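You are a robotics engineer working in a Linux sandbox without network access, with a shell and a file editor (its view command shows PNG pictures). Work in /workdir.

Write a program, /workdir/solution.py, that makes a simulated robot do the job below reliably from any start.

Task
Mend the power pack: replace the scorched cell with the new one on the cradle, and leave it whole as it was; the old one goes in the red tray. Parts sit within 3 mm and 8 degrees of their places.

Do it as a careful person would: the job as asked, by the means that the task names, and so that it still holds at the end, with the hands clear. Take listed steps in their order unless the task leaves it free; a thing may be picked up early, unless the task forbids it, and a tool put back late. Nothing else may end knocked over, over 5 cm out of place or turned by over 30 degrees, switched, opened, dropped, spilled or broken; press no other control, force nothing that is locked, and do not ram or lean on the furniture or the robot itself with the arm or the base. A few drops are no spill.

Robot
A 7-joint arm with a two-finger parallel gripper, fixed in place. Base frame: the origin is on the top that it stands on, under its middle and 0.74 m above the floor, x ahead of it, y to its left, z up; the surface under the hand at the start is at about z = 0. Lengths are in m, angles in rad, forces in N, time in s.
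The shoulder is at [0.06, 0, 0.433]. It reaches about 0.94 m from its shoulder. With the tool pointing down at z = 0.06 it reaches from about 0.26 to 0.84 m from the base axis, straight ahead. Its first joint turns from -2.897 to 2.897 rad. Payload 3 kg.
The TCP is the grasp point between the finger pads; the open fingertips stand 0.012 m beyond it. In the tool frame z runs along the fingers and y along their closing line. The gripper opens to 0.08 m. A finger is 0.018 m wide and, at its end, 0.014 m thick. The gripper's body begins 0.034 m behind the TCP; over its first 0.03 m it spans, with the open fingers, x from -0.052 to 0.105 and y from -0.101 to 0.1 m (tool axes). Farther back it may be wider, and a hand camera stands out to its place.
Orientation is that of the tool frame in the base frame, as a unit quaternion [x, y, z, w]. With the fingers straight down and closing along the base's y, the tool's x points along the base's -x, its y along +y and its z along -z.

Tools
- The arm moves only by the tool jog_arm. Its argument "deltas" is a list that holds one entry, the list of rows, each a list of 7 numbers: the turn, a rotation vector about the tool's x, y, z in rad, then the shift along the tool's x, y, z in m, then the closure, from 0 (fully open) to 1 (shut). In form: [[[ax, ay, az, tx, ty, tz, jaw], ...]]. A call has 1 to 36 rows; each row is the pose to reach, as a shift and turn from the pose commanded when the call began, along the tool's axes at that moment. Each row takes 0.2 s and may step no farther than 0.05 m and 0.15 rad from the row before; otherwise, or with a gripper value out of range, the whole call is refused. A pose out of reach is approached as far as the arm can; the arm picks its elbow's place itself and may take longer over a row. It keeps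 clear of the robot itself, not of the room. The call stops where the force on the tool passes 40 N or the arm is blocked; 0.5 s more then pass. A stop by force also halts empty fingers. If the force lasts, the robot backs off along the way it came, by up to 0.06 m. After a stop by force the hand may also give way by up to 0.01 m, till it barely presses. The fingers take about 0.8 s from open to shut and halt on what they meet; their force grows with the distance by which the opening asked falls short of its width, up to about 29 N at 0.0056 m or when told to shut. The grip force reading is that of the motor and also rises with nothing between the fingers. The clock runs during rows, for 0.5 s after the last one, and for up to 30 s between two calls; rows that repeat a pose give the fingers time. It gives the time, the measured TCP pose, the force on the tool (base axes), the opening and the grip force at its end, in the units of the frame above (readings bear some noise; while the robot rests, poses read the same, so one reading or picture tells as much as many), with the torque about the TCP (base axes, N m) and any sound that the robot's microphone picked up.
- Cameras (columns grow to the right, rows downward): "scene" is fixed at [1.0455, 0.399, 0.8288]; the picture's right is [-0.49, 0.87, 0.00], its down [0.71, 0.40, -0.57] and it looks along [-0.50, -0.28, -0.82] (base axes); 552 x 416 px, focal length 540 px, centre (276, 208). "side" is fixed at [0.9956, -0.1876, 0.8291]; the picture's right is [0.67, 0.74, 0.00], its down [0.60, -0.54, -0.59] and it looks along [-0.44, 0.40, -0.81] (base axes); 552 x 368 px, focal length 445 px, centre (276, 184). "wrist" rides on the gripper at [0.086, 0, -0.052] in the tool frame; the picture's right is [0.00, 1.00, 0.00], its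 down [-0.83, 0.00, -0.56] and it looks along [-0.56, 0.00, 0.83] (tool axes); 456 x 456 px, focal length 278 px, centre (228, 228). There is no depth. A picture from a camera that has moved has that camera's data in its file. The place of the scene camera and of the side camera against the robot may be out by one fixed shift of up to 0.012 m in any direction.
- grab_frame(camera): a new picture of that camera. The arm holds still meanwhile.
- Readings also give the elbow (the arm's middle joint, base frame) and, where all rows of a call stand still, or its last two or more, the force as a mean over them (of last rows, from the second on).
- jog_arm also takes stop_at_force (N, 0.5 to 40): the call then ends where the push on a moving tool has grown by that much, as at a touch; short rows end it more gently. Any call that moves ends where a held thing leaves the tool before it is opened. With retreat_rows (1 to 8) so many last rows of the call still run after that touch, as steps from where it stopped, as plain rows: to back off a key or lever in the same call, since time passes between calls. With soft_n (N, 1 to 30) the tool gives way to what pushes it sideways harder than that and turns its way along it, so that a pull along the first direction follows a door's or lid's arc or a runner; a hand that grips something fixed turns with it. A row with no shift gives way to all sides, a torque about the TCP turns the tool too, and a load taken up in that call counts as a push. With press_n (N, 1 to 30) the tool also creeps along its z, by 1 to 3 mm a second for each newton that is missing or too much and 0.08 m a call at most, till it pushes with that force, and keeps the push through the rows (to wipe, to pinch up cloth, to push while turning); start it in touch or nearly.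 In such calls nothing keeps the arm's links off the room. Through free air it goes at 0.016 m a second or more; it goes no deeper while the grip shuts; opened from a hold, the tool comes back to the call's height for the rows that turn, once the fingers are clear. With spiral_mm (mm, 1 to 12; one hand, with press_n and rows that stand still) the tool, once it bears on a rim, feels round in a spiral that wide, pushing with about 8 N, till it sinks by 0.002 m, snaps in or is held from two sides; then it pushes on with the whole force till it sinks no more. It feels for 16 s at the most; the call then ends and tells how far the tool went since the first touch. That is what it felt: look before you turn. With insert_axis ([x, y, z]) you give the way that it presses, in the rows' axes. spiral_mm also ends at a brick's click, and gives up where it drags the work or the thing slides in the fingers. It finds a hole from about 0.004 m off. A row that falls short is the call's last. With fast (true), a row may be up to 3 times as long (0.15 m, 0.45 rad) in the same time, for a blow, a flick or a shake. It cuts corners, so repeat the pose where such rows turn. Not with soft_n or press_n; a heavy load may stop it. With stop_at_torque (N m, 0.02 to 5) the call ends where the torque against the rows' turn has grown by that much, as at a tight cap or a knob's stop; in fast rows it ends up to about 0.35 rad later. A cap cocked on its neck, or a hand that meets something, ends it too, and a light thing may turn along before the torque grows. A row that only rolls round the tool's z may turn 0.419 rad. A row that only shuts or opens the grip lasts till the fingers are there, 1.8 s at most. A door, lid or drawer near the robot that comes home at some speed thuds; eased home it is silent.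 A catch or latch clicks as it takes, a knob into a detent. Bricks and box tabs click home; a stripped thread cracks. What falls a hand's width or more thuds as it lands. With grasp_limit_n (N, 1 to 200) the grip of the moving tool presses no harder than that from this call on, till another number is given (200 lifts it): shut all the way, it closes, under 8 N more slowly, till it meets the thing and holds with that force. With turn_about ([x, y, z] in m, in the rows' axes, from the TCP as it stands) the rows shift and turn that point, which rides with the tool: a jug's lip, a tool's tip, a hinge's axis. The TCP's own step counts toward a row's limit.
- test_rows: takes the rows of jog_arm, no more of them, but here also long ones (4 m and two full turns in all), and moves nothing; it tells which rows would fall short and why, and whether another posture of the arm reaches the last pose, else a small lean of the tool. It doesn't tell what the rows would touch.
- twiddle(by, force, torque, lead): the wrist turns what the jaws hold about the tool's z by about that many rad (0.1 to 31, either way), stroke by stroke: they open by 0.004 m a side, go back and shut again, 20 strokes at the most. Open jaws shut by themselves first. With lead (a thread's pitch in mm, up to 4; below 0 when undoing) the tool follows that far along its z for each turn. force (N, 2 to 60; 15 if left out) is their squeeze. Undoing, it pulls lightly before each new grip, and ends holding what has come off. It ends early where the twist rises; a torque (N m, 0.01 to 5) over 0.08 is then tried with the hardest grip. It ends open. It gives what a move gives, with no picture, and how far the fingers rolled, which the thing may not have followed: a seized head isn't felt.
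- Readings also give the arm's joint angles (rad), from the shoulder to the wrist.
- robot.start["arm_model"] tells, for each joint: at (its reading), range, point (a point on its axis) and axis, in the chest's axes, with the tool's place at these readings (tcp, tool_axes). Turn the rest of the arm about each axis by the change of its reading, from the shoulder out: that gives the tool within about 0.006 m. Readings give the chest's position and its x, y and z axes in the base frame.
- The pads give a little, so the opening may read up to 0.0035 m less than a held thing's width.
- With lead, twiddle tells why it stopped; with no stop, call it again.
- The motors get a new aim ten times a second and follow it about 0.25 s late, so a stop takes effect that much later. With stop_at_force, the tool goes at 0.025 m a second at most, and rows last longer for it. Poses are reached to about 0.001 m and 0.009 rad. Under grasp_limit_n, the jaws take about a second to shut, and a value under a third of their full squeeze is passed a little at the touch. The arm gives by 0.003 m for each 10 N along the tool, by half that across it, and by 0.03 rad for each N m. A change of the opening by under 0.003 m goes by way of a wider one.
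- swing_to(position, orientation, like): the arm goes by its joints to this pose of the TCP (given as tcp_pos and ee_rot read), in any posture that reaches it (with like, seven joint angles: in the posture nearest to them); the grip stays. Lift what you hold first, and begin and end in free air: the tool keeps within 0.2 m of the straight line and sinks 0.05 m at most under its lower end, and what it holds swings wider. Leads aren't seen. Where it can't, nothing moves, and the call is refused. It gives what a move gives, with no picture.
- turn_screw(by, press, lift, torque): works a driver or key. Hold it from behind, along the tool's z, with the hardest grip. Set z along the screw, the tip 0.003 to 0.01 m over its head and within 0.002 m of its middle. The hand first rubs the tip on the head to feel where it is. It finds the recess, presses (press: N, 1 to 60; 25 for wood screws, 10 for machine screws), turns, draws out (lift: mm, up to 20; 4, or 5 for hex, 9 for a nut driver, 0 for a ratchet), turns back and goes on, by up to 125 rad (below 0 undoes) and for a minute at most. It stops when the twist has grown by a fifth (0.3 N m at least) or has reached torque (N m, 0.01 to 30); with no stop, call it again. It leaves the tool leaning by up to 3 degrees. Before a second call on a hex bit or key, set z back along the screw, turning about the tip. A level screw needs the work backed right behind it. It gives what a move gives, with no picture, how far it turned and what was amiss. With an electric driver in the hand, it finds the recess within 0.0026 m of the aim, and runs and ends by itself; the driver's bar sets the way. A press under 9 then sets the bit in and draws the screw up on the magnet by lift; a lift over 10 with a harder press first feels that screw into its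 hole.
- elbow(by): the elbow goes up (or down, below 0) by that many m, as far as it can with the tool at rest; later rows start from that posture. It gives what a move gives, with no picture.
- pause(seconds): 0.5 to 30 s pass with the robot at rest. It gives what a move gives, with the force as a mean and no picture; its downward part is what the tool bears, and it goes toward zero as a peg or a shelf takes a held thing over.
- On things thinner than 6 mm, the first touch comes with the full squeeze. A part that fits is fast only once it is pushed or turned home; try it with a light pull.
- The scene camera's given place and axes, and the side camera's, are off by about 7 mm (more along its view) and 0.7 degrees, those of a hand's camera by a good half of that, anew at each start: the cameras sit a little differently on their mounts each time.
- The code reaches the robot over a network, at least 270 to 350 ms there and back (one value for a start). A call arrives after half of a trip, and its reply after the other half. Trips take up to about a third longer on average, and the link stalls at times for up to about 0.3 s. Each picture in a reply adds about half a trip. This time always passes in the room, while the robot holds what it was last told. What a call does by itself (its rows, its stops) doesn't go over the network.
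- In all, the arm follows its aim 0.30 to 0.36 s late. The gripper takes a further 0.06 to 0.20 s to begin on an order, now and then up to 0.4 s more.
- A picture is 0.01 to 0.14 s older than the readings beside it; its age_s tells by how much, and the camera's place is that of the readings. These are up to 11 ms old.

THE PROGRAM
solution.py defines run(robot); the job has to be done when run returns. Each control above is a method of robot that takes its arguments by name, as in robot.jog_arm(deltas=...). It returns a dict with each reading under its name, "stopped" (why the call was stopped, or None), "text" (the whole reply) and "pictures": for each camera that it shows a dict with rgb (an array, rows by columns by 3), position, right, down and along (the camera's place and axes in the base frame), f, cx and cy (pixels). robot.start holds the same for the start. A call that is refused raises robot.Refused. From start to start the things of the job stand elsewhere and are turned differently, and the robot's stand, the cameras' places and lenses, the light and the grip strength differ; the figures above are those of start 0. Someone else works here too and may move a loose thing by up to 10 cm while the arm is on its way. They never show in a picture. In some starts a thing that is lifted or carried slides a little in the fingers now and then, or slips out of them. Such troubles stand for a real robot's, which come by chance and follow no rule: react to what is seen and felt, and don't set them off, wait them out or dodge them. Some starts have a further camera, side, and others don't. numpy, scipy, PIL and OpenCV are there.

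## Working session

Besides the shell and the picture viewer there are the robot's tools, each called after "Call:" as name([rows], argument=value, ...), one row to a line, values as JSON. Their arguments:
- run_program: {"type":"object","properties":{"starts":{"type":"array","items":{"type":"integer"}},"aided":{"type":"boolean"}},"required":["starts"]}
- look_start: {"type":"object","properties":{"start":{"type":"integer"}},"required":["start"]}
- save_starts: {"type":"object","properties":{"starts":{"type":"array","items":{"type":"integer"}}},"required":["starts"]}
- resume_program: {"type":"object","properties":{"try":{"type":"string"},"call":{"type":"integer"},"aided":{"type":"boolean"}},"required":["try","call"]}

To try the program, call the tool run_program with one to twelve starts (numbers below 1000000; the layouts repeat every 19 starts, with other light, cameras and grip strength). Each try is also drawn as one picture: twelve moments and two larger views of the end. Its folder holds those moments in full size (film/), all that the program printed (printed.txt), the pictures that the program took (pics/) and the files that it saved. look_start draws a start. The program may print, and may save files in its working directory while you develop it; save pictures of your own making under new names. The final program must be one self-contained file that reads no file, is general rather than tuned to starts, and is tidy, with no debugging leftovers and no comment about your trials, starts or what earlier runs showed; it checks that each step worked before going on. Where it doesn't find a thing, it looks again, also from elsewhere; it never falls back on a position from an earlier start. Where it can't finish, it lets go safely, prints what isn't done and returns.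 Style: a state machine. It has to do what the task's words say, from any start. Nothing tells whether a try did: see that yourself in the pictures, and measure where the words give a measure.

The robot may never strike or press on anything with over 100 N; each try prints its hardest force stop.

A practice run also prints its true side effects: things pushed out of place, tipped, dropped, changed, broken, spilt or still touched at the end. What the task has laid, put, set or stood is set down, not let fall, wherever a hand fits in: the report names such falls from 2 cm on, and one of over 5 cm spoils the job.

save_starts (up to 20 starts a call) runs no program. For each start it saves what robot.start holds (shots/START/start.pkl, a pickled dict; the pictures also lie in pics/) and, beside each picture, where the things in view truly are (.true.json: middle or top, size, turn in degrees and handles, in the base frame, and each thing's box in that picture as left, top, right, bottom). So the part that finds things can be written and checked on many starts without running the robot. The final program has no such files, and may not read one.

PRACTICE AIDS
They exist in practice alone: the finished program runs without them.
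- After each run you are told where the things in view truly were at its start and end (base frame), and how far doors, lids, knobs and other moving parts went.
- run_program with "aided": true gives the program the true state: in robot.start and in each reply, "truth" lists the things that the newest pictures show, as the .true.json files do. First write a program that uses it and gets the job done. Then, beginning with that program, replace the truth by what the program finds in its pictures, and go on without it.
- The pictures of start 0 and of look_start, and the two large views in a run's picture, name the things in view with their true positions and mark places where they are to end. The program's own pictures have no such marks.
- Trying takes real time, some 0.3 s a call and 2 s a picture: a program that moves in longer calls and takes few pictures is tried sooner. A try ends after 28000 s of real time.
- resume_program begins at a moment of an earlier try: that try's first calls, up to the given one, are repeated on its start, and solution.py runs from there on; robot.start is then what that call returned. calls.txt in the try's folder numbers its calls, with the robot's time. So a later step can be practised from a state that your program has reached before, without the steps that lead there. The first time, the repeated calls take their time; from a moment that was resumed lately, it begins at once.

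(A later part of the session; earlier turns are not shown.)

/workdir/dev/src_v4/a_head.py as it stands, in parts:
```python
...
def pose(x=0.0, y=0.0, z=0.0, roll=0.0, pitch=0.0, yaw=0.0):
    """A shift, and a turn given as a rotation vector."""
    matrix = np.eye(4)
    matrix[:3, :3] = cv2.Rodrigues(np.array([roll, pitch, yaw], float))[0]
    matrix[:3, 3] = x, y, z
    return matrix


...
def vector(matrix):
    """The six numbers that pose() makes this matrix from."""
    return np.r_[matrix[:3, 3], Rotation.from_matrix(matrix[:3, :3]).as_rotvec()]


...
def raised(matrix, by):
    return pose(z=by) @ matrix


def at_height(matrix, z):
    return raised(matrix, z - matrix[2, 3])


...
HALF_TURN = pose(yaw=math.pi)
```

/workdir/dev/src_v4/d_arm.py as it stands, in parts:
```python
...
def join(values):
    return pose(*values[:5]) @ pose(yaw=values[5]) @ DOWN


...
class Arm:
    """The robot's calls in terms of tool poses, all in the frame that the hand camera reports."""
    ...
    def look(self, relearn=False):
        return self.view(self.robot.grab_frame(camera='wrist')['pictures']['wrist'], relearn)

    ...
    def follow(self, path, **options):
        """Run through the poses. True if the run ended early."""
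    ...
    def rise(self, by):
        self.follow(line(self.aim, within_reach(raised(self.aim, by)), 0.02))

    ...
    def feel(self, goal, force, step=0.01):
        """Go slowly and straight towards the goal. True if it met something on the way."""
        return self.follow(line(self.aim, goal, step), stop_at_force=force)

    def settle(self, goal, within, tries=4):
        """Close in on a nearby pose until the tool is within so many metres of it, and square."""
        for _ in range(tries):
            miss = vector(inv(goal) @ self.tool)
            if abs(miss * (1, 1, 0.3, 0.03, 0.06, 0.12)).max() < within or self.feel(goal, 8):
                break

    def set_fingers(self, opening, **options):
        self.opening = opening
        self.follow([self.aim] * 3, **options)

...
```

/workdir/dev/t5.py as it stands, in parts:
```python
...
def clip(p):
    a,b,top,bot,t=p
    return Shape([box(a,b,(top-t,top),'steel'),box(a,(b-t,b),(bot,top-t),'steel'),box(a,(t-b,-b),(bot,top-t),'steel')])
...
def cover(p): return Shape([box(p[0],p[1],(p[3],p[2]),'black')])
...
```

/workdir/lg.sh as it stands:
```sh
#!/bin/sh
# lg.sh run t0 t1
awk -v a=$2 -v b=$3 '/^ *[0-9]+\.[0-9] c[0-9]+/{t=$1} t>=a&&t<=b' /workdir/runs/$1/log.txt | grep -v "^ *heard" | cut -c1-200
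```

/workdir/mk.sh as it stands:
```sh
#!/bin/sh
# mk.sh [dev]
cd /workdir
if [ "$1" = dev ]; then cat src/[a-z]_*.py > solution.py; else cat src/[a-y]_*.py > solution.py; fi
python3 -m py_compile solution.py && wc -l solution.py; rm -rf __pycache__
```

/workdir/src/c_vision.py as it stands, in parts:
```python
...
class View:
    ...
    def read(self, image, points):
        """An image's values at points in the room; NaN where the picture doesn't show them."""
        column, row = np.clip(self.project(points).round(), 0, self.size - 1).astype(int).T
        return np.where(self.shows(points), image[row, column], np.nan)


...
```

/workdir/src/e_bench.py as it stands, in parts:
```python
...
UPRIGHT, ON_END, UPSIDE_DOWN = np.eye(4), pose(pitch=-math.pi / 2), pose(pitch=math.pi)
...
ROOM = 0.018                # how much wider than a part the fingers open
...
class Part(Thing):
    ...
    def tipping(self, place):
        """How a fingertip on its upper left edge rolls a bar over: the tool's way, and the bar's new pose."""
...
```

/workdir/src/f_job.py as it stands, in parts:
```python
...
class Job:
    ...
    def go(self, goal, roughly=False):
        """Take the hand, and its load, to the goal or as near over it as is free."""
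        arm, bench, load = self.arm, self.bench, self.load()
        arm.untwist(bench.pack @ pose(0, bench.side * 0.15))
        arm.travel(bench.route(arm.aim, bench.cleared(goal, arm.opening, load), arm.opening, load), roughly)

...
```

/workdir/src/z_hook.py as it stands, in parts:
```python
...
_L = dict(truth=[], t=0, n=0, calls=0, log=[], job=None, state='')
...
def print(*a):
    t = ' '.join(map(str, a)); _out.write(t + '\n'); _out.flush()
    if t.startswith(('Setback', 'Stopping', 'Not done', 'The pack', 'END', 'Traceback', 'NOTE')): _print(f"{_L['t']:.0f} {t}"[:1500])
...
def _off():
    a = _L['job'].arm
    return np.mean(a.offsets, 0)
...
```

Call:
run_program(starts=[2,3,4,6,7,8,9,10,11,12,13,14], aided=true)

```text
start 2: the program ran to its end; ended at 1649 s after 755 calls; force stops 0; side effects: none; picture: runs/039_start2/film.png
truly, at the start (base frame, m): cell middle [0.235, 0.039, 0.009], turned 73.0 degrees; battery cover middle [0.435, 0.131, 0.032], turned -135.0 degrees; scrap top [0.644, 0.339, 0.004], turned -135.0 degrees; leaflet middle [0.686, -0.019, 0.133], turned -125.0 degrees; cradle middle [0.226, -0.057, 0.008], turned -135.0 degrees; red tray middle [0.644, 0.339, 0.011], turned -135.0 degrees
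truly, at the end (base frame, m): cell middle [0.46, 0.155, 0.024], turned -135.0 degrees; cell retainer middle [0.435, 0.13, 0.033], turned -135.0 degrees; protection board middle [0.435, 0.13, 0.041], turned -135.0 degrees; steel clip middle [0.399, 0.292, 0.011], turned 45.0 degrees; steel clip middle [0.334, 0.254, 0.009], turned -136.0 degrees; battery cover middle [0.293, 0.302, 0.017], turned -135.0 degrees; scorched cell middle [0.65, 0.341, 0.013], turned -150.0 degrees; scrap top [0.644, 0.339, 0.004], turned -135.0 degrees; cradle middle [0.226, -0.057, 0.008], turned -135.0 degrees; red tray middle [0.644, 0.339, 0.011], turned -135.0 degrees; leaflet middle [0.686, -0.019, 0.133], turned -125.0 degrees
82 NOTE inject ('clip', 'aside', -0.02)
89 Setback: the part left the fingers.
119 NOTE clip lies (-133.4 -90.8 9.0 | 0 0 1554) tilt 90 [0.0, 0.018] -> next_step true-est[-0.3 0.7 -0.1 yaw -179.6 tilt 90]
150 Setback: the fingers did not close on the clip.
197 Setback: the part left the fingers.
227 NOTE clip lies (-85.3 -124.7 9.0 | 0 0 2479) tilt 90 [0.0, 0.018] -> next_step true-est[-0.5 -0.1 -0.1 yaw 179.7 tilt 90]
270 Setback: something lies under the clip.
287 Setback: something lies under the clip.
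304 Setback: something lies under the clip.
324 Setback: the arm was stopped in its swing.
353 NOTE clip lies (-35.1 -84.4 11.0 | 0 0 2129) tilt 180 [0.0, 0.023] -> next_step true-est[-0.2 -0.1 -0.6 yaw 0.3 tilt 180]
537 Setback: the new cell needs a better grip.
719 NOTE inject ('clip', 'seat', -0.04)
728 Setback: the part left the fingers.
757 NOTE clip lies (104.9 -84.4 11.0 | 0 0 471) tilt 180 [0.0, 0.023] -> next_step true-est[0.0 0.4 -0.5 yaw 0.3 tilt 180]
794 Setback: the fingers did not close on the clip.
837 Setback: the clip needs a better grip.
894 Setback: the clip needs a better grip.
954 Setback: the fingers did not close on the clip.
999 Setback: the clip needs a better grip.
1072 Setback: the fingers did not close on the clip.
1130 NOTE clip lies (150.9 -131.8 9.0 | 0 0 -52) tilt 90 [0.0, 0.018] -> next_step true-est[0.4 0.5 -0.0 yaw 63.1 tilt 90]
1159 Setback: the clip needs a better grip.
1228 Setback: the clip needs a better grip.
1299 Setback: the fingers did not close on the clip.
1342 Setback: the clip needs a better grip.
1397 Setback: the fingers did not close on the clip.
1447 Setback: the fingers did not close on the clip.
1501 Setback: the fingers did not close on the clip.
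1555 Setback: the fingers did not close on the clip.
1600 Setback: the fingers did not close on the clip.
1645 Setback: the fingers did not close on the clip.
1649 Not done: the clip is not in its seat; the clip is not in its seat; the cover is not in its seat.
1649 END t 1648.8 calls 716 pics 182 setbacks 25

start 3: the program ran to its end; ended at 561 s after 290 calls; force stops 0; side effects: none; picture: runs/039_start3/film.png
truly, at the start (base frame, m): cell middle [0.251, 0.265, 0.009], turned 140.0 degrees; battery cover middle [0.506, 0.201, 0.032], turned -135.0 degrees; scrap top [0.714, 0.41, 0.004], turned -135.0 degrees; leaflet middle [0.688, 0.018, 0.133], turned -134.0 degrees; cradle middle [0.297, 0.014, 0.008], turned -135.0 degrees; tape measure middle [0.502, -0.332, 0.033], turned -160.0 degrees
truly, at the end (base frame, m): cell middle [0.53, 0.227, 0.024], turned -135.0 degrees; battery cover middle [0.506, 0.201, 0.032], turned -135.0 degrees; scorched cell middle [0.711, 0.407, 0.013], turned -149.0 degrees; scrap top [0.714, 0.41, 0.004], turned -135.0 degrees; cradle middle [0.297, 0.014, 0.008], turned -135.0 degrees; leaflet middle [0.688, 0.018, 0.133], turned -134.0 degrees; red tray middle [0.714, 0.41, 0.011], turned -135.0 degrees
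89 NOTE inject ('clip', 'aside', 0.0)
96 Setback: the part left the fingers.
127 NOTE clip lies (-104.4 1.3 28.0 | 0 0 2) tilt 6 [0.015, 0.041] -> next_step true-est[-0.8 -0.1 -2.0 yaw 0.5 tilt 6]
373 NOTE inject ('clip', 'seat', -0.06)
382 Setback: the part left the fingers.
412 NOTE clip lies (86.6 -53.5 11.0 | 0 0 2) tilt 0 [0.0, 0.023] -> next_step true-est[0.2 0.1 -0.4 yaw 0.4 tilt 0]
434 Setback: the clip needs a better grip.
561 The pack is mended.
561 END t 560.8 calls 287 pics 73 setbacks 3

start 4: the program ran to its end; ended at 495 s after 256 calls; force stops 0; side effects: none; picture: runs/039_start4/film.png
truly, at the start (base frame, m): cell middle [0.42, 0.375, 0.009], turned -8.0 degrees; battery cover middle [0.47, 0.166, 0.032], turned -135.0 degrees; scrap top [0.679, 0.375, 0.004], turned -135.0 degrees; red tray middle [0.679, 0.375, 0.011], turned -135.0 degrees; leaflet middle [0.679, -0.049, 0.133], turned -128.0 degrees
truly, at the end (base frame, m): cell middle [0.496, 0.191, 0.024], turned -135.0 degrees; battery cover middle [0.471, 0.167, 0.033], turned -135.0 degrees; scorched cell middle [0.686, 0.374, 0.013], turned -149.0 degrees; scrap top [0.679, 0.375, 0.004], turned -135.0 degrees; cradle middle [0.262, -0.021, 0.008], turned -135.0 degrees; leaflet middle [0.679, -0.049, 0.133], turned -128.0 degrees; red tray middle [0.679, 0.375, 0.011], turned -135.0 degrees
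55 NOTE inject ('cover', 'aside', -0.03)
63 Setback: the part left the fingers.
93 NOTE cover lies (-4.6 -72.9 20.0 | 0 0 -0) tilt 90 [0.0, 0.04] -> next_step true-est[-0.4 0.2 -0.1 yaw -0.1 tilt 90]
438 Setback: the cover had fallen over.
495 The pack is mended.
495 END t 495.1 calls 256 pics 68 setbacks 2

start 6: the program ran to its end; ended at 1561 s after 683 calls; force stops 0; side effects: none; picture: runs/039_start6/film.png
truly, at the start (base frame, m): cell middle [0.256, 0.27, 0.009], turned -60.0 degrees; battery cover middle [0.506, 0.201, 0.032], turned -135.0 degrees; scrap top [0.714, 0.41, 0.004], turned -135.0 degrees
truly, at the end (base frame, m): cell middle [0.53, 0.227, 0.024], turned -135.0 degrees; cell retainer middle [0.505, 0.202, 0.033], turned -135.0 degrees; protection board middle [0.505, 0.203, 0.041], turned -135.0 degrees; steel clip middle [0.581, 0.277, 0.027], turned -135.0 degrees; steel clip middle [0.43, 0.126, 0.027], turned -135.0 degrees; battery cover middle [0.468, 0.297, 0.02], turned -133.0 degrees; scorched cell middle [0.709, 0.406, 0.013], turned -148.0 degrees; scrap top [0.714, 0.41, 0.004], turned -135.0 degrees; red tray middle [0.714, 0.41, 0.011], turned -135.0 degrees; cradle middle [0.297, 0.014, 0.008], turned -135.0 degrees; leaflet middle [0.691, -0.009, 0.133], turned -116.0 degrees
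59 NOTE inject ('cover', 'aside', -0.055)
68 Setback: the part left the fingers.
98 NOTE cover lies (-23.4 -111.1 17.0 | 0 0 1) tilt 180 [0.0, 0.034] -> next_step true-est[0.2 0.2 -0.0 yaw -0.1 tilt 180]
120 Setback: the cover had fallen over.
509 Setback: the cover had fallen over.
551 Setback: the cover had fallen over.
594 Setback: the cover had fallen over.
634 Setback: the cover had fallen over.
676 NOTE inject ('cover', 'seat', -0.015)
687 Setback: the part left the fingers.
742 NOTE cover lies (-0.3 111.7 20.0 | 0 0 193) tilt 90 [0.0, 0.04] -> next_step true-est[0.0 -0.2 0.0 yaw -0.4 tilt 90]
759 Setback: the fingers met something over the cover.
794 Setback: the fingers met something over the cover.
826 Setback: the fingers met something over the cover.
859 Setback: the fingers met something over the cover.
892 Setback: the fingers met something over the cover.
938 Setback: the fingers met something over the cover.
975 Setback: the cover needs a better grip.
1040 Setback: the cover had fallen over.
1095 Setback: the cover had fallen over.
1149 Setback: the cover had fallen over.
1204 Setback: the cover had fallen over.
1248 Setback: the cover needs a better grip.
1315 Setback: the cover had fallen over.
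1365 Setback: the cover had fallen over.
1415 Setback: the cover had fallen over.
1454 Setback: the cover had fallen over.
1508 Setback: the cover had fallen over.
1557 Setback: the cover had fallen over.
1561 Not done: the cover is not in its seat.
1561 END t 1560.9 calls 682 pics 166 setbacks 25

start 7: the program ran to its end; ended at 707 s after 282 calls; force stops 0; side effects: none; picture: runs/039_start7/film.png
truly, at the start (base frame, m): cell middle [-0.042, 0.377, 0.009], turned -32.0 degrees; battery cover middle [0.115, 0.45, 0.032], turned -90.0 degrees; scrap top [0.115, 0.745, 0.004], turned -90.0 degrees; leaflet middle [0.353, 0.408, 0.133], turned -80.0 degrees; cradle middle [0.1, 0.17, 0.008], turned -90.0 degrees; red tray middle [0.115, 0.745, 0.011], turned -90.0 degrees
truly, at the end (base frame, m): cell middle [0.115, 0.557, 0.024], turned -90.0 degrees; cell middle [-0.042, 0.377, 0.009], turned -32.0 degrees; cell middle [0.115, 0.415, 0.024], turned -90.0 degrees; cell middle [0.115, 0.344, 0.024], turned -90.0 degrees; cell retainer middle [0.059, 0.451, 0.013], turned -88.0 degrees; battery cover middle [-0.135, 0.47, 0.017], turned -90.0 degrees; scorched cell middle [0.115, 0.486, 0.024], turned -90.0 degrees; scrap top [0.115, 0.745, 0.004], turned -90.0 degrees; leaflet middle [0.353, 0.408, 0.133], turned -80.0 degrees; cradle middle [0.1, 0.17, 0.008], turned -90.0 degrees; tape measure middle [0.49, 0.07, 0.033], turned -115.0 degrees
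137 NOTE inject ('retainer', 'aside', -0.02)
145 Setback: the part left the fingers.
176 NOTE retainer lies (0.1 -56.5 13.0 | 0 0 35) tilt 180 [0.006, 0.019] -> next_step true-est[1.2 -0.2 -4.2 yaw 0.1 tilt 180]
700 Stopping: the board is nowhere to be seen.
707 Not done: the scorched cell is not in its tray; the new cell is not in its seat; the retainer is not in its seat; the board is not in its seat; the clip is not in its seat; the clip is not in its seat; the cover is not in its seat.
707 END t 706.7 calls 282 pics 110 setbacks 1

start 8: the program ran to its end; ended at 232 s after 110 calls; force stops 0; side effects: none; picture: runs/039_start8/film.png
truly, at the start (base frame, m): cell middle [0.123, 0.344, 0.009], turned -39.0 degrees; battery cover middle [0.329, 0.378, 0.032], turned -135.0 degrees; scrap top [0.538, 0.587, 0.004], turned -135.0 degrees; leaflet middle [0.568, 0.164, 0.133], turned -124.0 degrees
truly, at the end (base frame, m): cell middle [0.404, 0.454, 0.024], turned -135.0 degrees; cell middle [0.123, 0.344, 0.009], turned -39.0 degrees; cell middle [0.304, 0.353, 0.024], turned -135.0 degrees; cell middle [0.254, 0.303, 0.024], turned -135.0 degrees; cell retainer middle [0.288, 0.459, 0.006], turned -137.0 degrees; protection board middle [0.275, 0.473, 0.005], turned -137.0 degrees; steel clip middle [0.264, 0.513, 0.011], turned -135.0 degrees; steel clip middle [0.194, 0.441, 0.011], turned -135.0 degrees; battery cover middle [0.188, 0.548, 0.017], turned -135.0 degrees; scorched cell middle [0.354, 0.403, 0.024], turned -135.0 degrees; scrap top [0.538, 0.587, 0.004], turned -135.0 degrees; red tray middle [0.538, 0.587, 0.011], turned -135.0 degrees; cradle middle [0.12, 0.191, 0.008], turned -135.0 degrees; leaflet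 middle [0.568, 0.164, 0.133], turned -124.0 degrees
131 NOTE inject ('retainer', 'aside', -0.045)
139 Setback: the part left the fingers.
169 NOTE retainer lies (-29.7 -85.1 6.0 | 0 0 -34) tilt 180 [0.0, 0.013] -> next_step true-est[-0.5 0.4 -2.0 yaw -0.4 tilt 180]
223 NOTE board lies (-30.4 -104.2 5.0 | 0 0 -34) tilt 0 [0.0, 0.01] -> next_step true-est[-0.4 0.8 0.0 yaw -0.4 tilt 0]
223 Stopping: the fingers can neither get round the board nor move it.
232 Not done: the scorched cell is not in its tray; the new cell is not in its seat; the retainer is not in its seat; the board is not in its seat; the clip is not in its seat; the clip is not in its seat; the cover is not in its seat.
232 END t 232.0 calls 110 pics 35 setbacks 1

start 9: the program ran to its end; ended at 483 s after 233 calls; force stops 0; side effects: none; picture: runs/039_start9/film.png
truly, at the start (base frame, m): cell middle [0.293, 0.204, 0.009], turned 127.0 degrees; battery cover middle [0.47, 0.166, 0.032], turned -135.0 degrees; scrap top [0.679, 0.375, 0.004], turned -135.0 degrees; leaflet middle [0.633, 0.026, 0.133], turned -145.0 degrees; cradle middle [0.262, -0.021, 0.008], turned -135.0 degrees; tape measure middle [0.467, -0.368, 0.033], turned -160.0 degrees
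truly, at the end (base frame, m): cell middle [0.546, 0.241, 0.024], turned -135.0 degrees; cell middle [0.495, 0.191, 0.024], turned -135.0 degrees; cell middle [0.445, 0.141, 0.024], turned -135.0 degrees; cell middle [0.395, 0.091, 0.024], turned -135.0 degrees; cell retainer middle [0.437, 0.266, 0.011], turned -138.0 degrees; protection board middle [0.427, 0.277, 0.005], turned -138.0 degrees; steel clip middle [0.407, 0.301, 0.011], turned -135.0 degrees; steel clip middle [0.357, 0.252, 0.011], turned -136.0 degrees; battery cover middle [0.323, 0.344, 0.017], turned -135.0 degrees; scorched cell middle [0.687, 0.38, 0.013], turned -149.0 degrees; scrap top [0.679, 0.375, 0.004], turned -135.0 degrees; red tray middle [0.679, 0.375, 0.011], turned -135.0 degrees; leaflet middle [0.633, 0.026, 0.133], turned -145.0 degrees; cradle middle [0.262, -0.021, 0.008], turned -135.0 degrees
229 Setback: the fingers did not close on the new cell.
280 NOTE new cell lies (158.8 -111.9 9.0 | 0 0 -837) tilt 45 [-0.004, 0.022] -> next_step true-est[-0.2 -0.5 -0.5 yaw -0.2 tilt 45]
346 NOTE inject ('retainer', 'seat', -0.03)
355 Setback: the part left the fingers.
385 NOTE retainer lies (-49.1 -93.7 11.0 | 0 0 -51) tilt 152 [-0.001, 0.022] -> next_step true-est[-1.1 -0.3 -0.9 yaw 0.2 tilt 152]
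475 NOTE board lies (-49.8 -108.6 5.0 | 0 0 -51) tilt 180 [0.0, 0.01] -> next_step true-est[-0.3 -1.2 -0.1 yaw -0.0 tilt 180]
475 Stopping: the fingers can neither get round the board nor move it.
483 Not done: the retainer is not in its seat; the board is not in its seat; the clip is not in its seat; the clip is not in its seat; the cover is not in its seat.
483 END t 482.6 calls 229 pics 70 setbacks 2

start 10: the program ran to its end; ended at 1121 s after 477 calls; force stops 5, the hardest at 40 N; side effects: none; picture: runs/039_start10/film.png
truly, at the start (base frame, m): cell middle [0.488, 0.064, 0.009], turned -130.0 degrees; battery cover middle [0.5, 0.135, 0.032], turned 180.0 degrees; scrap top [0.795, 0.135, 0.004], turned 180.0 degrees; cradle middle [0.22, 0.15, 0.008], turned 180.0 degrees; leaflet middle [0.528, -0.182, 0.133], turned 178.0 degrees
truly, at the end (base frame, m): cell middle [0.535, 0.134, 0.024], turned -180.0 degrees; battery cover middle [0.5, 0.135, 0.032], turned 180.0 degrees; scorched cell middle [0.799, 0.132, 0.013], turned 10.0 degrees; scrap top [0.795, 0.135, 0.004], turned -180.0 degrees; cradle middle [0.22, 0.15, 0.008], turned 180.0 degrees; leaflet middle [0.524, -0.229, 0.133], turned 173.0 degrees; red tray middle [0.795, 0.135, 0.011], turned -180.0 degrees
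171 NOTE inject ('scorched cell', 'tray', 0.3)
180 Setback: the part left the fingers.
210 NOTE scorched cell lies (-156.6 216.2 9.0 | 0 0 -33) tilt 83 [-0.001, 0.02] -> next_step true-est[-0.0 -0.4 -0.5 yaw 0.5 tilt 83]
222 Setback: the arm did not get through.
269 Setback: the fingers met something over the scorched cell.
313 Setback: the arm did not get through.
354 Setback: the fingers met something over the scorched cell.
394 Setback: the arm did not get through.
436 Setback: the fingers met something over the scorched cell.
476 Setback: the arm did not get through.
518 Setback: the arm did not get through.
566 Setback: the fingers met something over the scorched cell.
607 Setback: the fingers met something over the scorched cell.
656 Setback: the fingers met something over the scorched cell.
712 Setback: the fingers met something over the scorched cell.
834 NOTE inject ('new cell', 'seat', 0.9)
843 Setback: the part left the fingers.
874 NOTE new cell lies (-36.3 0.4 24.0 | 0 0 1) tilt 2 [0.015, 0.034] -> next_step true-est[-20.7 0.6 -2.0 yaw 179.0 tilt 2]
896 Setback: the fingers did not close on the new cell.
931 Setback: the fingers did not close on the new cell.
1120 The pack is mended.
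1120 END t 1120.4 calls 477 pics 125 setbacks 16

start 11: the program ran to its end; ended at 730 s after 351 calls; force stops 0; side effects: none; picture: runs/039_start11/film.png
truly, at the start (base frame, m): cell middle [0.43, 0.086, 0.009], turned -68.0 degrees; battery cover middle [0.435, 0.202, 0.032], turned -135.0 degrees; scrap top [0.643, 0.41, 0.004], turned -135.0 degrees
truly, at the end (base frame, m): cell middle [0.459, 0.227, 0.024], turned -135.0 degrees; battery cover middle [0.435, 0.202, 0.032], turned -135.0 degrees; scorched cell middle [0.649, 0.412, 0.013], turned -145.0 degrees; scrap top [0.643, 0.41, 0.004], turned -135.0 degrees; cradle middle [0.226, 0.014, 0.008], turned -135.0 degrees; leaflet middle [0.613, -0.029, 0.133], turned -148.0 degrees; red tray middle [0.643, 0.41, 0.011], turned -135.0 degrees
60 NOTE inject ('cover', 'aside', 0.0)
68 Setback: the part left the fingers.
98 NOTE cover lies (-2.1 -0.4 33.0 | 0 0 2) tilt 0 [0.016, 0.05] -> next_step true-est[0.5 0.8 -2.8 yaw 0.1 tilt 0]
138 NOTE cover lies (-2.1 -0.4 33.0 | 0 0 2) tilt 0 [0.016, 0.05] -> next_step true-est[0.5 0.7 -2.8 yaw 0.1 tilt 0]
176 NOTE cover lies (-2.1 -0.4 33.0 | 0 0 2) tilt 0 [0.016, 0.05] -> next_step true-est[-0.6 -0.7 -0.2 yaw 0.1 tilt 0]
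228 NOTE inject ('clip', 'aside', -0.035)
236 Setback: the part left the fingers.
267 NOTE clip lies (-94.5 -110.2 15.0 | 0 0 2) tilt 90 [0.0, 0.029] -> next_step true-est[-0.4 -0.5 0.4 yaw 0.1 tilt 90]
371 NOTE inject ('retainer', 'aside', 0.0)
379 Setback: the part left the fingers.
409 NOTE retainer lies (-2.1 1.1 33.0 | 0 0 2) tilt 0 [0.027, 0.039] -> next_step true-est[-0.8 0.4 0.5 yaw 0.1 tilt 0]
730 The pack is mended.
730 END t 729.7 calls 343 pics 94 setbacks 3

start 12: the program ran to its end; ended at 488 s after 259 calls; force stops 0; side effects: none; picture: runs/039_start12/film.png
truly, at the start (base frame, m): cell middle [0.461, 0.341, 0.009], turned -66.0 degrees; battery cover middle [0.47, 0.166, 0.032], turned -135.0 degrees; scrap top [0.679, 0.375, 0.004], turned -135.0 degrees; leaflet middle [0.628, -0.046, 0.133], turned -136.0 degrees; tape measure middle [0.467, -0.368, 0.033], turned -160.0 degrees; cradle middle [0.262, -0.021, 0.008], turned -135.0 degrees
truly, at the end (base frame, m): cell middle [0.496, 0.19, 0.024], turned -135.0 degrees; battery cover middle [0.47, 0.166, 0.032], turned -135.0 degrees; scorched cell middle [0.685, 0.376, 0.013], turned -149.0 degrees; scrap top [0.679, 0.375, 0.004], turned -135.0 degrees; cradle middle [0.262, -0.021, 0.008], turned -135.0 degrees; leaflet middle [0.628, -0.046, 0.133], turned -136.0 degrees; red tray middle [0.679, 0.375, 0.011], turned -135.0 degrees
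165 NOTE inject ('scorched cell', 'tray', 0.0)
172 Setback: the part left the fingers.
202 NOTE scorched cell lies (-36.5 -0.5 24.0 | 0 0 1) tilt 24 [0.012, 0.036] -> next_step true-est[-0.9 0.1 -1.9 yaw 0.3 tilt 24]
280 NOTE inject ('new cell', 'seat', 1.0)
290 Setback: the part left the fingers.
320 NOTE new cell lies (-35.8 -1.2 33.0 | 0 0 1) tilt 17 [0.014, 0.052] -> next_step true-est[-0.1 0.3 -1.2 yaw 0.0 tilt 17]
488 The pack is mended.
488 END t 487.5 calls 256 pics 69 setbacks 2

start 13: the program ran to its end; ended at 673 s after 320 calls; force stops 0; side effects: none; picture: runs/039_start13/film.png
truly, at the start (base frame, m): cell middle [0.139, 0.496, 0.009], turned -12.0 degrees; battery cover middle [0.329, 0.378, 0.032], turned -135.0 degrees; scrap top [0.537, 0.587, 0.004], turned -135.0 degrees; leaflet middle [0.465, 0.193, 0.133], turned -152.0 degrees; red tray middle [0.537, 0.587, 0.011], turned -135.0 degrees; cradle middle [0.12, 0.191, 0.008], turned -135.0 degrees
truly, at the end (base frame, m): cell middle [0.354, 0.403, 0.024], turned -135.0 degrees; battery cover middle [0.329, 0.378, 0.032], turned -135.0 degrees; scorched cell middle [0.545, 0.592, 0.013], turned -129.0 degrees; scrap top [0.537, 0.587, 0.004], turned -135.0 degrees; leaflet middle [0.465, 0.193, 0.133], turned -152.0 degrees; cradle middle [0.12, 0.191, 0.008], turned -135.0 degrees; red tray middle [0.537, 0.587, 0.011], turned -135.0 degrees
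55 NOTE inject ('cover', 'aside', -0.043)
63 Setback: the part left the fingers.
94 NOTE cover lies (-10.2 -109.9 17.0 | 0 0 17) tilt 180 [0.0, 0.034] -> next_step true-est[-0.6 0.2 -0.1 yaw -0.3 tilt 180]
116 Setback: the cover had fallen over.
153 Setback: the cover had fallen over.
189 Setback: the cover had fallen over.
249 NOTE inject ('clip', 'aside', -0.05)
257 Setback: the part left the fingers.
288 NOTE clip lies (-91.5 -55.4 11.0 | 0 0 -0) tilt 0 [0.0, 0.023] -> next_step true-est[0.7 1.0 -0.6 yaw -0.1 tilt 0]
619 Setback: the cover had fallen over.
673 The pack is mended.
673 END t 672.7 calls 319 pics 88 setbacks 6

start 14: the program ran to its end; ended at 561 s after 289 calls; force stops 0; side effects: none; picture: runs/039_start14/film.png
truly, at the start (base frame, m): cell middle [0.279, 0.386, 0.009], turned 97.0 degrees; battery cover middle [0.165, 0.5, 0.032], turned -90.0 degrees; scrap top [0.165, 0.795, 0.004], turned -90.0 degrees; cradle middle [0.15, 0.22, 0.008], turned -90.0 degrees
truly, at the end (base frame, m): cell middle [0.164, 0.535, 0.024], turned -90.0 degrees; battery cover middle [0.165, 0.5, 0.032], turned -90.0 degrees; scorched cell middle [0.164, 0.779, 0.013], turned -98.0 degrees; scrap top [0.165, 0.795, 0.004], turned -90.0 degrees; cradle middle [0.15, 0.22, 0.008], turned -90.0 degrees; leaflet middle [0.467, 0.552, 0.133], turned -98.0 degrees; red tray middle [0.165, 0.795, 0.011], turned -90.0 degrees
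155 NOTE shift ('scorched cell', 'tray', 0.03, 0.07, 0, 'tray')
189 Setback: the tray was not under the hand.
282 NOTE shift ('retainer', 'seat', -0.06, 0, 0)
321 NOTE retainer lies (-10.5 -73.0 6.0 | 0 0 -0) tilt 0 [0.0, 0.013] -> next_step true-est[-0.2 0.1 1.4 yaw -0.1 tilt 0]
424 NOTE shift ('cover', 'seat', 0.07, 0, 0)
450 Setback: the cover did not go in.
460 Setback: the cover did not go in.
470 Setback: the cover did not go in.
561 The pack is mended.
561 END t 560.7 calls 287 pics 80 setbacks 4
```

```bash
cd /workdir; ./lg.sh 039_start2 115 345 | grep -v "      q \|test_rows" | awk '/identify/{id=1} /locate|grasp|search|recover/{id=0} !(id && /fit#/)' | cut -c1-150
```

```text
 118.8 c58 locate clip aside
      fit#21 0.77 moved[0.0 0.7 -0.3 7.6 -0.0 0.0] (-135.0 -91.6 9.0 | -1221 -1202 -1221) true-est[-0.6 0.1 -0.1 yaw 179.9 tilt 90]
 138.7 c62 grasp clip aside
Setback: the fingers did not close on the clip.
 149.6 c67 recover clip aside
 152.7 c69 identify clip aside
 168.7 c76 locate clip aside
      fit#25 0.69 moved[0.0 -0.0 0.1 7.4 0.0 0.0] (-135.2 -102.2 9.0 | -1215 -1205 -1215) true-est[0.2 0.3 -0.1 yaw 179.5 tilt 90]
 180.4 c78 grasp clip aside
      held 0.5 -0.0 -7.4 -0.0 -1569.0 -0.0 w 0.0287
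 189.4 c82 lift clip aside
      fit#26 0.52 moved[0.5 0.2 1.3 0.1 -11.2 0.3] (-136.2 -101.6 29.0 | -1221 -1216 -1205) true-est[-0.7 0.0 -1.1 yaw 70.2 tilt 90]
 192.4 c85 carry clip aside
      STOP call 86 t 197.1: stopped in row 16: the held thing left the tool; the commanded pose is now the measured one w 0.0
Setback: the part left the fingers.
 197.1 c86 recover clip aside
 198.5 c87 search clip aside
      last (-57.1 -136.6 29.1 | -83 -1562 -87)
      leads (-88.6 -121.1 0.0 | 0 0 2510) (-184.1 -222.4 0.0 | 0 0 154) (48.4 -332.1 0.0 | 0 0 1463) (-160.7 -34.8 0.0 | 0 0 1463) (-215.8 -13.7 0.0 |
 210.8 c93 identify clip aside
NOTE clip lies (-85.3 -124.7 9.0 | 0 0 2479) tilt 90 [0.0, 0.018] -> next_step true-est[-0.5 -0.1 -0.1 yaw 179.7 tilt 90]
 227.2 c100 locate clip aside
      fit#33 0.78 moved[0.0 -0.4 0.2 -0.2 0.0 -0.0] (-86.8 -125.3 9.0 | -515 -1509 -515) true-est[-0.3 0.3 -0.1 yaw 179.7 tilt 90]
 246.4 c103 grasp clip aside
      held 2.3 -0.0 -7.0 -1862.4 -0.0 -2530.1 w 0.0284
 254.2 c106 lift clip aside
      fit#34 0.82 moved[0.9 -0.2 0.1 -0.1 49.7 -0.5] (-86.5 -125.4 34.3 | -499 -1462 -526) true-est[0.4 -0.0 -1.4 yaw -147.3 tilt 90]
 256.9 c109 carry clip aside
 266.6 c110 set_down clip aside
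      fit#35 0.83 moved[0.3 -0.0 0.2 -0.1 -52.1 -0.3] (-49.4 -120.8 48.8 | -334 -329 -1540) true-est[-0.9 0.0 -0.9 yaw 179.6 tilt 24]
      touch 3 at 0.3 0.7 17.3 from goal
Setback: something lies under the clip.
 270.1 c113 recover clip aside
 270.1 c113 lift clip aside
      fit#36 0.84 moved[0.0 -0.0 0.0 -0.2 -0.7 -0.2] (-50.7 -120.2 56.3 | -314 -313 -1545) true-est[-1.0 0.6 -0.4 yaw 179.8 tilt 23]
 273.0 c116 carry clip aside
 283.6 c117 set_down clip aside
      fit#37 0.82 moved[-0.0 -0.0 -0.0 -0.3 7.6 -0.5] (-129.5 -119.7 50.3 | -327 -319 -1548) true-est[-0.4 0.3 -0.4 yaw -180.0 tilt 24]
      touch 3 at -0.7 -0.6 14.8 from goal
Setback: something lies under the clip.
 287.2 c120 recover clip aside
 287.2 c120 lift clip aside
      fit#38 0.85 moved[-0.0 0.0 0.1 -0.2 12.7 -0.2] (-129.8 -119.5 54.7 | -319 -318 -1550) true-est[-0.9 -0.2 -0.7 yaw -179.8 tilt 24]
 289.9 c123 carry clip aside
 300.4 c124 set_down clip aside
      fit#39 0.83 moved[-0.1 -0.0 -0.0 -0.1 0.4 -0.2] (30.3 -118.6 47.7 | -317 -319 -1542) true-est[-0.8 0.3 -0.8 yaw 179.7 tilt 24]
      touch 3 at 0.3 0.1 14.4 from goal
Setback: something lies under the clip.
 304.2 c127 recover clip aside
 304.2 c127 lift clip aside
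      fit#40 0.86 moved[-0.0 0.0 0.0 -0.0 6.1 -0.1] (30.2 -119.3 53.1 | -312 -314 -1544) true-est[-1.4 0.4 -1.2 yaw 179.8 tilt 24]
 306.9 c130 carry clip aside
      STOP call 135 t 323.5: the held thing left the tool; the commanded pose is now the measured one w 0.0
Setback: the arm was stopped in its swing.
 323.5 c135 recover clip aside
 324.8 c136 search clip aside
      last (-68.1 -124.4 300.1 | -1432 40 -2236)
      leads (-35.2 -84.6 0.0 | 0 0 -1051) (-181.8 -222.7 0.0 | -0 -0 -2883) (-209.5 -0.4 0.0 | -0 -0 -1574) (-163.2 -34.7 0.0 | -0 -0 -1836) (-68.1 -1
 337.3 c142 identify clip aside
NOTE clip lies (-35.1 -84.4 11.0 | 0 0 2129) tilt 180 [0.0, 0.023] -> next_step true-est[-0.2 -0.1 -0.6 yaw 0.3 tilt 180]
```

```bash
cd /workdir; ./lg.sh 039_start2 757 1060 | grep -v "      q \|test_rows" | awk '/identify/{id=1} /locate|grasp|search|recover/{id=0} !(id && /fit#/)' | grep -v "recover\|carry\| lift \|identify" | cut -c1-130; grep -n "" runs/039_start2/calls.txt | sed -n '64,71p' | cut -c1-200
```

```text
 757.3 c349 locate clip seat
      fit#98 0.82 moved[0.2 -0.1 0.0 0.0 0.0 -4.6] (103.7 -84.8 11.5 | -3055 -733 -0) true-est[-0.2 0.3 -0.5 yaw 0.0 tilt 180]
 782.1 c360 grasp clip seat
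Setback: the fingers did not close on the clip.
 810.5 c373 locate clip seat
      fit#102 0.77 moved[-0.6 -0.5 0.0 0.0 0.0 -8.2] (102.9 -84.7 11.5 | -3051 -748 -0) true-est[0.4 -0.1 -0.5 yaw -0.6 tilt 180]
 825.9 c376 grasp clip seat
      held -0.1 -0.0 -4.5 3141.6 -0.0 -8.8 w 0.0287
      fit#103 0.76 moved[0.0 -0.3 -1.2 0.5 15.0 -0.5] (102.7 -83.9 32.6 | -3046 -750 -20) true-est[-0.0 0.0 -1.7 yaw 0.3 tilt 180]
Setback: the clip needs a better grip.
      fit#104 0.75 moved[0.0 -0.0 0.0 0.5 -2.2 -0.4] (102.4 -85.3 32.9 | -3046 -751 -17) true-est[0.2 -0.2 -0.9 yaw 0.3 tilt 180]
 849.5 c387 set_down clip aside
      fit#105 0.81 moved[-0.3 -0.0 0.1 0.2 5.0 -0.1] (-59.9 -299.9 31.0 | -3 -3136 -2) true-est[0.7 -0.4 -1.0 yaw 0.1 tilt 180]
      touch 3 at -0.0 0.7 13.2 from goal
 871.7 c399 locate clip seat
      fit#109 0.77 moved[0.8 0.2 0.0 -0.0 -0.0 -9.4] (-61.4 -300.0 11.5 | 8 3142 -0) true-est[-0.0 0.3 -0.5 yaw 0.3 tilt 180]
 883.5 c401 grasp clip seat
      held 0.8 -0.0 -4.7 0.0 2843.8 0.0 w 0.0284
      fit#110 0.85 moved[-0.1 0.2 -1.1 0.0 -23.4 0.2] (-61.4 -299.7 34.4 | 3 3119 1) true-est[-0.8 -0.1 -1.4 yaw 0.1 tilt 180]
Setback: the clip needs a better grip.
      fit#111 0.86 moved[-0.1 0.0 -0.0 -0.0 -0.8 0.1] (-62.1 -300.1 34.7 | 3 3118 0) true-est[-0.7 0.2 -1.7 yaw 0.1 tilt 180]
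 908.9 c411 set_down clip aside
      fit#112 0.71 moved[-0.1 -0.0 0.3 -0.1 17.6 0.1] (-188.0 -168.5 33.7 | 8 1989 -4) true-est[-0.8 0.3 -0.7 yaw 0.5 tilt 114]
      touch 3 at 0.3 0.4 12.4 from goal
 929.0 c422 locate clip seat
      fit#116 0.72 moved[0.0 -0.0 0.4 -1.7 -0.0 0.0] (-194.2 -169.7 9.0 | 3 1571 -3) true-est[0.4 -0.4 -0.0 yaw 63.7 tilt 90]
 941.4 c424 grasp clip seat
Setback: the fingers did not close on the clip.
 973.3 c439 locate clip seat
      fit#120 0.79 moved[-0.0 0.1 -0.1 -7.6 -0.0 0.0] (-206.0 -169.5 9.0 | -4 1571 4) true-est[0.4 0.9 -0.0 yaw 63.2 tilt 90]
 988.1 c441 grasp clip seat
      held -0.6 -0.0 -7.2 0.0 1570.0 -0.0 w 0.0285
      fit#121 0.69 moved[-1.4 0.3 0.9 -1.5 -8.9 0.9] (-206.1 -169.2 30.8 | -8 1563 8) true-est[0.4 0.4 -0.9 yaw 30.0 tilt 90]
Setback: the clip needs a better grip.
      fit#122 0.69 moved[0.0 -0.0 -0.0 -1.3 -2.9 0.8] (-205.6 -168.7 30.3 | -8 1560 9) true-est[-0.1 -0.1 -1.3 yaw 27.7 tilt 90]
1011.6 c452 set_down clip aside
      fit#123 0.63 moved[1.8 -0.0 -0.0 0.0 60.1 0.0] (70.2 -140.6 27.9 | -1 1631 3) true-est[0.0 -0.1 -0.9 yaw 1.6 tilt 94]
      touch 3 at -0.0 -1.1 13.2 from goal
1030.7 c463 locate clip seat
      fit#127 0.79 moved[0.0 -0.1 -0.1 1.1 0.0 -0.0] (69.8 -141.4 9.0 | 4 1571 -4) true-est[0.6 0.0 -0.0 yaw 63.8 tilt 90]
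1058.0 c474 grasp clip seat
Setback: the fingers did not close on the clip.
64:64 143.9 s jog_arm
65:65 145.7 s jog_arm
66:66 147.6 s jog_arm
67:67 149.6 s jog_arm
68:68 151.4 s jog_arm
69:69 152.7 s jog_arm
70:70 158.0 s jog_arm
71:71 159.9 s jog_arm
```

```bash
cd /workdir; cat > dev/inject.py <<'E'
def _main(j, r):
    arm = j.arm
    print('NOTE', np.round(vector(arm.tool), 3), np.round(arm.tool[:3,2],2), arm.width, r.start['ft_force'])
    arm.look(); r.grab_frame(camera='scene')
    print('NOTE', [(t['centre'], t['tilt']) for t in _L['truth'] if 'clip' in t['name']])
    arm.set_fingers(0.0)
    arm.look(); r.grab_frame(camera='scene')
    print('NOTE', arm.width, [(t['centre'], t['tilt']) for t in _L['truth'] if 'clip' in t['name']])
E
./mk.sh dev
```

```text
1673 solution.py
```

Call:
resume_program(try="039_start2", call=66, aided=true)

```text
start 2: the program ran to its end; ended at 149 s after 6 calls; force stops 0; side effects: none; picture: runs/040_start2/film.png
truly, at the start (base frame, m): cell middle [0.235, 0.039, 0.009], turned 73.0 degrees; battery cover middle [0.435, 0.131, 0.032], turned -135.0 degrees; scrap top [0.644, 0.339, 0.004], turned -135.0 degrees; leaflet middle [0.686, -0.019, 0.133], turned -125.0 degrees; cradle middle [0.226, -0.057, 0.008], turned -135.0 degrees; red tray middle [0.644, 0.339, 0.011], turned -135.0 degrees
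truly, at the end (base frame, m): cell middle [0.51, 0.206, 0.024], turned -135.0 degrees; cell middle [0.235, 0.039, 0.009], turned 73.0 degrees; cell retainer middle [0.435, 0.131, 0.033], turned -135.0 degrees; steel clip middle [0.452, 0.256, 0.011], turned -139.0 degrees; battery cover middle [0.293, 0.301, 0.017], turned -135.0 degrees; scorched cell middle [0.46, 0.156, 0.024], turned -135.0 degrees; scrap top [0.644, 0.339, 0.004], turned -135.0 degrees; red tray middle [0.644, 0.339, 0.011], turned -135.0 degrees; leaflet middle [0.686, -0.019, 0.133], turned -125.0 degrees; cradle middle [0.226, -0.057, 0.008], turned -135.0 degrees
0 NOTE [ 0.466  0.291  0.015  2.911  1.178 -0.005] [-0. -0. -1.] 0.0 [-0.4, -0.5, 0.0]
0 NOTE [([0.452, 0.256, 0.011], 180)]
148 NOTE 0.0 [([0.452, 0.256, 0.011], 180)]
148 END t 147.8 calls 5 pics 4 setbacks 0
```

```bash
cd /workdir; ./lg.sh 039_start6 95 1300 | grep -v "      q \|test_rows" | awk '/identify/{id=1} /locate|grasp|search|recover/{id=0} !(id && /fit#/)' | awk '/ cover /{c=1} / (clip|retainer|cell) /{c=0} c' | grep -v "recover\|carry\| lift \|identify\|locate\|Setback" | cut -c1-130 | sed 's/moved\[[^]]*\]//' | head -60
```

```text
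      fit#18 1.00  (-22.3 -111.0 17.0 | 3142 3 0) true-est[-0.1 0.1 -0.0 yaw -0.1 tilt 180]
 107.0 c47 tip cover aside
      fit#22 0.95  (-22.5 -149.2 20.0 | -1571 6 -6) true-est[-0.5 0.8 -0.0 yaw 0.5 tilt 90]
 144.7 c62 grasp cover aside
      held 0.0 -0.0 -15.2 -1570.8 -2.0 -2.0 w 0.0324
      fit#23 1.00  (-21.4 -150.2 40.5 | -1574 6 -8) true-est[-0.2 0.3 -0.5 yaw 0.5 tilt 90]
 161.8 c71 set_down cover aside
      fit#24 1.00  (-90.8 -220.7 39.4 | -1565 2 -1) true-est[-0.1 0.1 -0.4 yaw 0.1 tilt 90]
      touch 3 at -0.0 0.4 12.3 from goal
      fit#65 0.97  (-89.8 -220.1 20.0 | -1571 1 -1) true-est[-0.4 0.2 0.0 yaw 0.1 tilt 90]
 494.8 c254 tip cover seat
      touch 3 at 0.4 0.6 2.3 from goal
      fit#69 0.95  (-91.8 -243.9 20.0 | 1571 -18 -18) true-est[-0.5 0.6 0.0 yaw 0.3 tilt 90]
 534.0 c270 tip cover seat
      touch 3 at 0.6 0.7 2.2 from goal
      fit#73 1.00  (-94.3 -216.9 17.0 | -3141 -31 0) 
 576.9 c288 tip cover seat
      fit#77 0.96  (-93.4 -256.5 20.0 | -1571 -16 16) true-est[-0.3 0.5 0.0 yaw -0.2 tilt 90]
 619.2 c306 tip cover seat
      touch 3 at -0.7 -1.6 2.5 from goal
      fit#81 0.97  (-92.0 -279.5 20.0 | -1571 -1 1) true-est[-0.3 0.9 0.0 yaw -0.1 tilt 90]
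 658.6 c322 grasp cover seat
      held 0.6 -0.0 -15.7 -1570.8 1.5 1.5 w 0.0326
      fit#82 1.00  (-92.8 -280.2 40.9 | -1571 -3 1) true-est[-0.9 0.2 0.1 yaw -0.1 tilt 90]
NOTE inject ('cover', 'seat', -0.015)
 688.6 c338 search cover seat
      last (-1.9 1.3 133.6 | -4 3 6)
      leads (42.4 130.6 0.0 | 0 0 214) (-59.5 109.0 0.0 | 0 0 214) (144.3 149.2 0.0 | 0 0 214) (9.5 118.4 0.0 | 0 0 214) (-1.9 1.3
NOTE cover lies (-0.3 111.7 20.0 | 0 0 193) tilt 90 [0.0, 0.04] -> next_step true-est[0.0 -0.2 0.0 yaw -0.4 tilt 90]
      fit#92 1.00  (1.1 111.5 20.0 | 1565 157 157) true-est[-0.3 0.3 0.0 yaw -0.4 tilt 90]
 752.0 c362 grasp cover seat
      touch 6 at -0.8 1.0 18.3 from goal
      fit#96 1.00  (-1.5 111.1 20.0 | 1565 157 157) true-est[2.4 0.3 0.0 yaw -0.4 tilt 90]
 783.9 c375 grasp cover seat
      touch 6 at 1.3 -0.8 9.0 from goal
      fit#100 1.00  (-1.7 111.2 20.0 | 1565 157 157) true-est[2.5 0.1 0.0 yaw -0.4 tilt 90]
 818.8 c390 grasp cover seat
      touch 6 at -0.6 0.3 12.3 from goal
      fit#104 1.00  (-1.8 111.3 20.0 | 1565 157 157) true-est[2.6 -0.0 0.0 yaw -0.4 tilt 90]
 851.1 c403 grasp cover seat
      touch 6 at 0.8 0.3 13.0 from goal
      fit#108 1.00  (-1.6 111.0 20.0 | 1565 157 157) true-est[2.5 0.3 0.0 yaw -0.4 tilt 90]
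 884.4 c417 grasp cover seat
      touch 6 at 0.2 0.4 5.8 from goal
      fit#112 1.00  (0.6 111.4 20.0 | 1565 157 157) true-est[0.3 0.3 0.0 yaw -0.4 tilt 90]
 917.5 c431 grasp cover seat
      touch 6 at -0.4 1.7 10.1 from goal
      fit#116 1.00  (1.6 111.7 20.0 | 1565 157 157) true-est[-0.8 0.3 0.0 yaw -0.4 tilt 90]
 962.1 c452 grasp cover seat
      held 15.1 -0.0 -13.0 1567.5 -118.9 118.9 w 0.0329
      fit#117 0.97  (1.2 111.2 41.6 | 1557 158 157) true-est[-1.2 0.1 -0.6 yaw -0.4 tilt 90]
      fit#118 0.96  (1.5 111.2 42.0 | 1557 158 157) true-est[-1.4 0.2 -1.0 yaw -0.4 tilt 90]
 985.9 c464 set_down cover aside
      fit#119 0.96  (-40.2 -199.0 39.3 | 1571 -1 -0) true-est[-1.2 -0.4 -1.3 yaw 0.1 tilt 90]
      touch 3 at 1.4 1.3 13.1 from goal
      fit#123 1.00  (-41.1 -197.7 20.0 | 1571 1 1) true-est[1.1 -0.2 0.0 yaw -0.0 tilt 90]
1020.5 c478 tip cover seat
      touch 3 at 0.2 -0.6 2.1 from goal
      fit#127 1.00  (-39.9 -174.1 20.0 | 1571 5 5) true-est[-0.8 -0.5 0.0 yaw -0.3 tilt 90]
1071.9 c496 tip cover seat
```

```bash
cd /workdir; cat > dev/inj_roll.py <<'E'
exec(open('/workdir/dev/inj_base.py').read(), globals())
def _t(name):
    for cam in ('wrist', 'scene'):
        c = [t for t in _L['job'].robot.grab_frame(camera=cam)['truth'] if t['name'] == name]
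        if c: return c[0]
def _y(j, t): return (inv(j.bench.pack) @ np.r_[t['centre'] + _off(), 1])[1] * 1000
_note = Arm.note
def _note2(self, reply):
    _note(self, reply); self.force = np.array(reply['ft_force'])
Arm.note = _note2
def _until(j, cond):
    st = j.survey
    while not (st.__name__ == 'next_step' and cond()):
        try: st = st()
        except Trouble as e: print('Setback', e); st = j.recover
def _pose_of(j, p, N, k):
    """k quarter turns towards pack +y from upright"""
    t = _t(N)
    if t is None: j.arm.opening = 0.08; j.go(raised(j.arm.aim, 0.08)); t = _t(N)
    f = at_height(pose(*t['centre'] + _off(), yaw=math.radians(t['yaw'])), 0)
    if f[:2, 0] @ j.bench.pack[:2, 0] < 0: f = f @ HALF_TURN
    face = pose(roll=-k * math.pi / 2); mid = (p.shape.low + p.shape.high) / 2
    return raised(f, sum(t['foot_top_z']) / 2) @ face @ pose(*-mid), face, t
def _roll(j, p, N, k, d, variant, steps=1):
    arm = j.arm; p.place, p.face, t0 = _pose_of(j, p, N, k); j.part = p
    flip = UPRIGHT if d > 0 else HALF_TURN
    log = variant(j, p, flip, (lambda: _t(N)) if steps > 1 else None)
    arm.rise(0.04); t = _t(N) or _pose_of(j, p, N, k)[2]
    k2 = k + d if abs(t['tilt'] - t0['tilt']) > 45 else k
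    print('NOTE', N[-5:], f"{k}->{k + d}", 'OK' if k2 != k else 'FAIL', f"dy {d * (_y(j, t) - _y(j, t0)):.0f} tilt {t['tilt']}", log)
    return k2
def _old(j, p, flip, probe):
    arm = j.arm; way, _ = p.tipping(p.place @ flip); way = [w @ flip for w in way]
    arm.opening = p.kind.width + ROOM
    j.go(way[0]); arm.feel(raised(way[0], 0.004), 6); arm.settle(raised(way[0], 0.004), 0.0005)
    arm.feel(raised(way[0], -0.002), 3, 0.001)
    depth = np.clip(way[0][2, 3] - arm.tool[2, 3] + 0.001, 0, 0.0025); log = [f'depth {depth*1000:.1f}']
    way = [raised(tool, -depth) for tool in way]
    if not probe: return log, arm.follow(way, stop_at_force=15)
    y0 = _y(j, probe())
    for i in range(0, 20, 2):
        s = arm.follow(way[i:i + 2], stop_at_force=15); f = j.bench.pack[:3, :3].T @ arm.force; t = probe()
        log.append(f"{i+1}:{t['tilt']}° y{_y(j, t) - y0:.0f} f{f[1]:.1f},{f[2]:.1f}" + '!' * s)
    return ' | '.join(log)
def _main(j, r):
    _until(j, lambda: j.cover.at == 'aside')
    k = 0
    for n in range(5):
        k = _roll(j, j.cover, 'battery cover', k, 1 if k == 0 else -1, _old, 2)
E
echo "exec(open('/workdir/dev/inj_roll.py').read(), globals())" > dev/inject.py; ./mk.sh dev
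```

```text
1673 solution.py
```

Call:
run_program(starts=[6], aided=true)

```text
start 6: the program ran to its end; ended at 129 s after 89 calls; force stops 0; side effects: none; picture: runs/041_start6/film.png
truly, at the start (base frame, m): cell middle [0.256, 0.27, 0.009], turned -60.0 degrees; battery cover middle [0.506, 0.201, 0.032], turned -135.0 degrees; scrap top [0.714, 0.41, 0.004], turned -135.0 degrees
truly, at the end (base frame, m): 
103 NOTE cover 0->1 OK dy -6 tilt 180 depth 1.3 | 1:5° y3 f-0.9,2.5 | 3:15° y7 f-0.8,4.5 | 5:26° y11 f1.8,8.3 | 7:90° y13 f0.1,-0.5 | 9:90° y13 f0.6,-0.1 | 11:90° y13 f0.0,-0.2 | 13:90° y13 f-0.6,0.4 | 15:90° y13 f-0.3,1.0 | 17:90° y13 f0.3,-0.3 | 19:90° y13 f-0.2,-0.6
128 Traceback (most recent call last):
  File "solution.py", line 1670, in run
    _main(j, r)
    ~~~~~^^^^^^
  File "<string>", line 49, in _main
  File "<string>", line 27, in _roll
  File "<string>", line 43, in _old
TypeError: 'NoneType' object is not subscriptable

128 END t 127.6 calls 89 pics 37 setbacks 0
```

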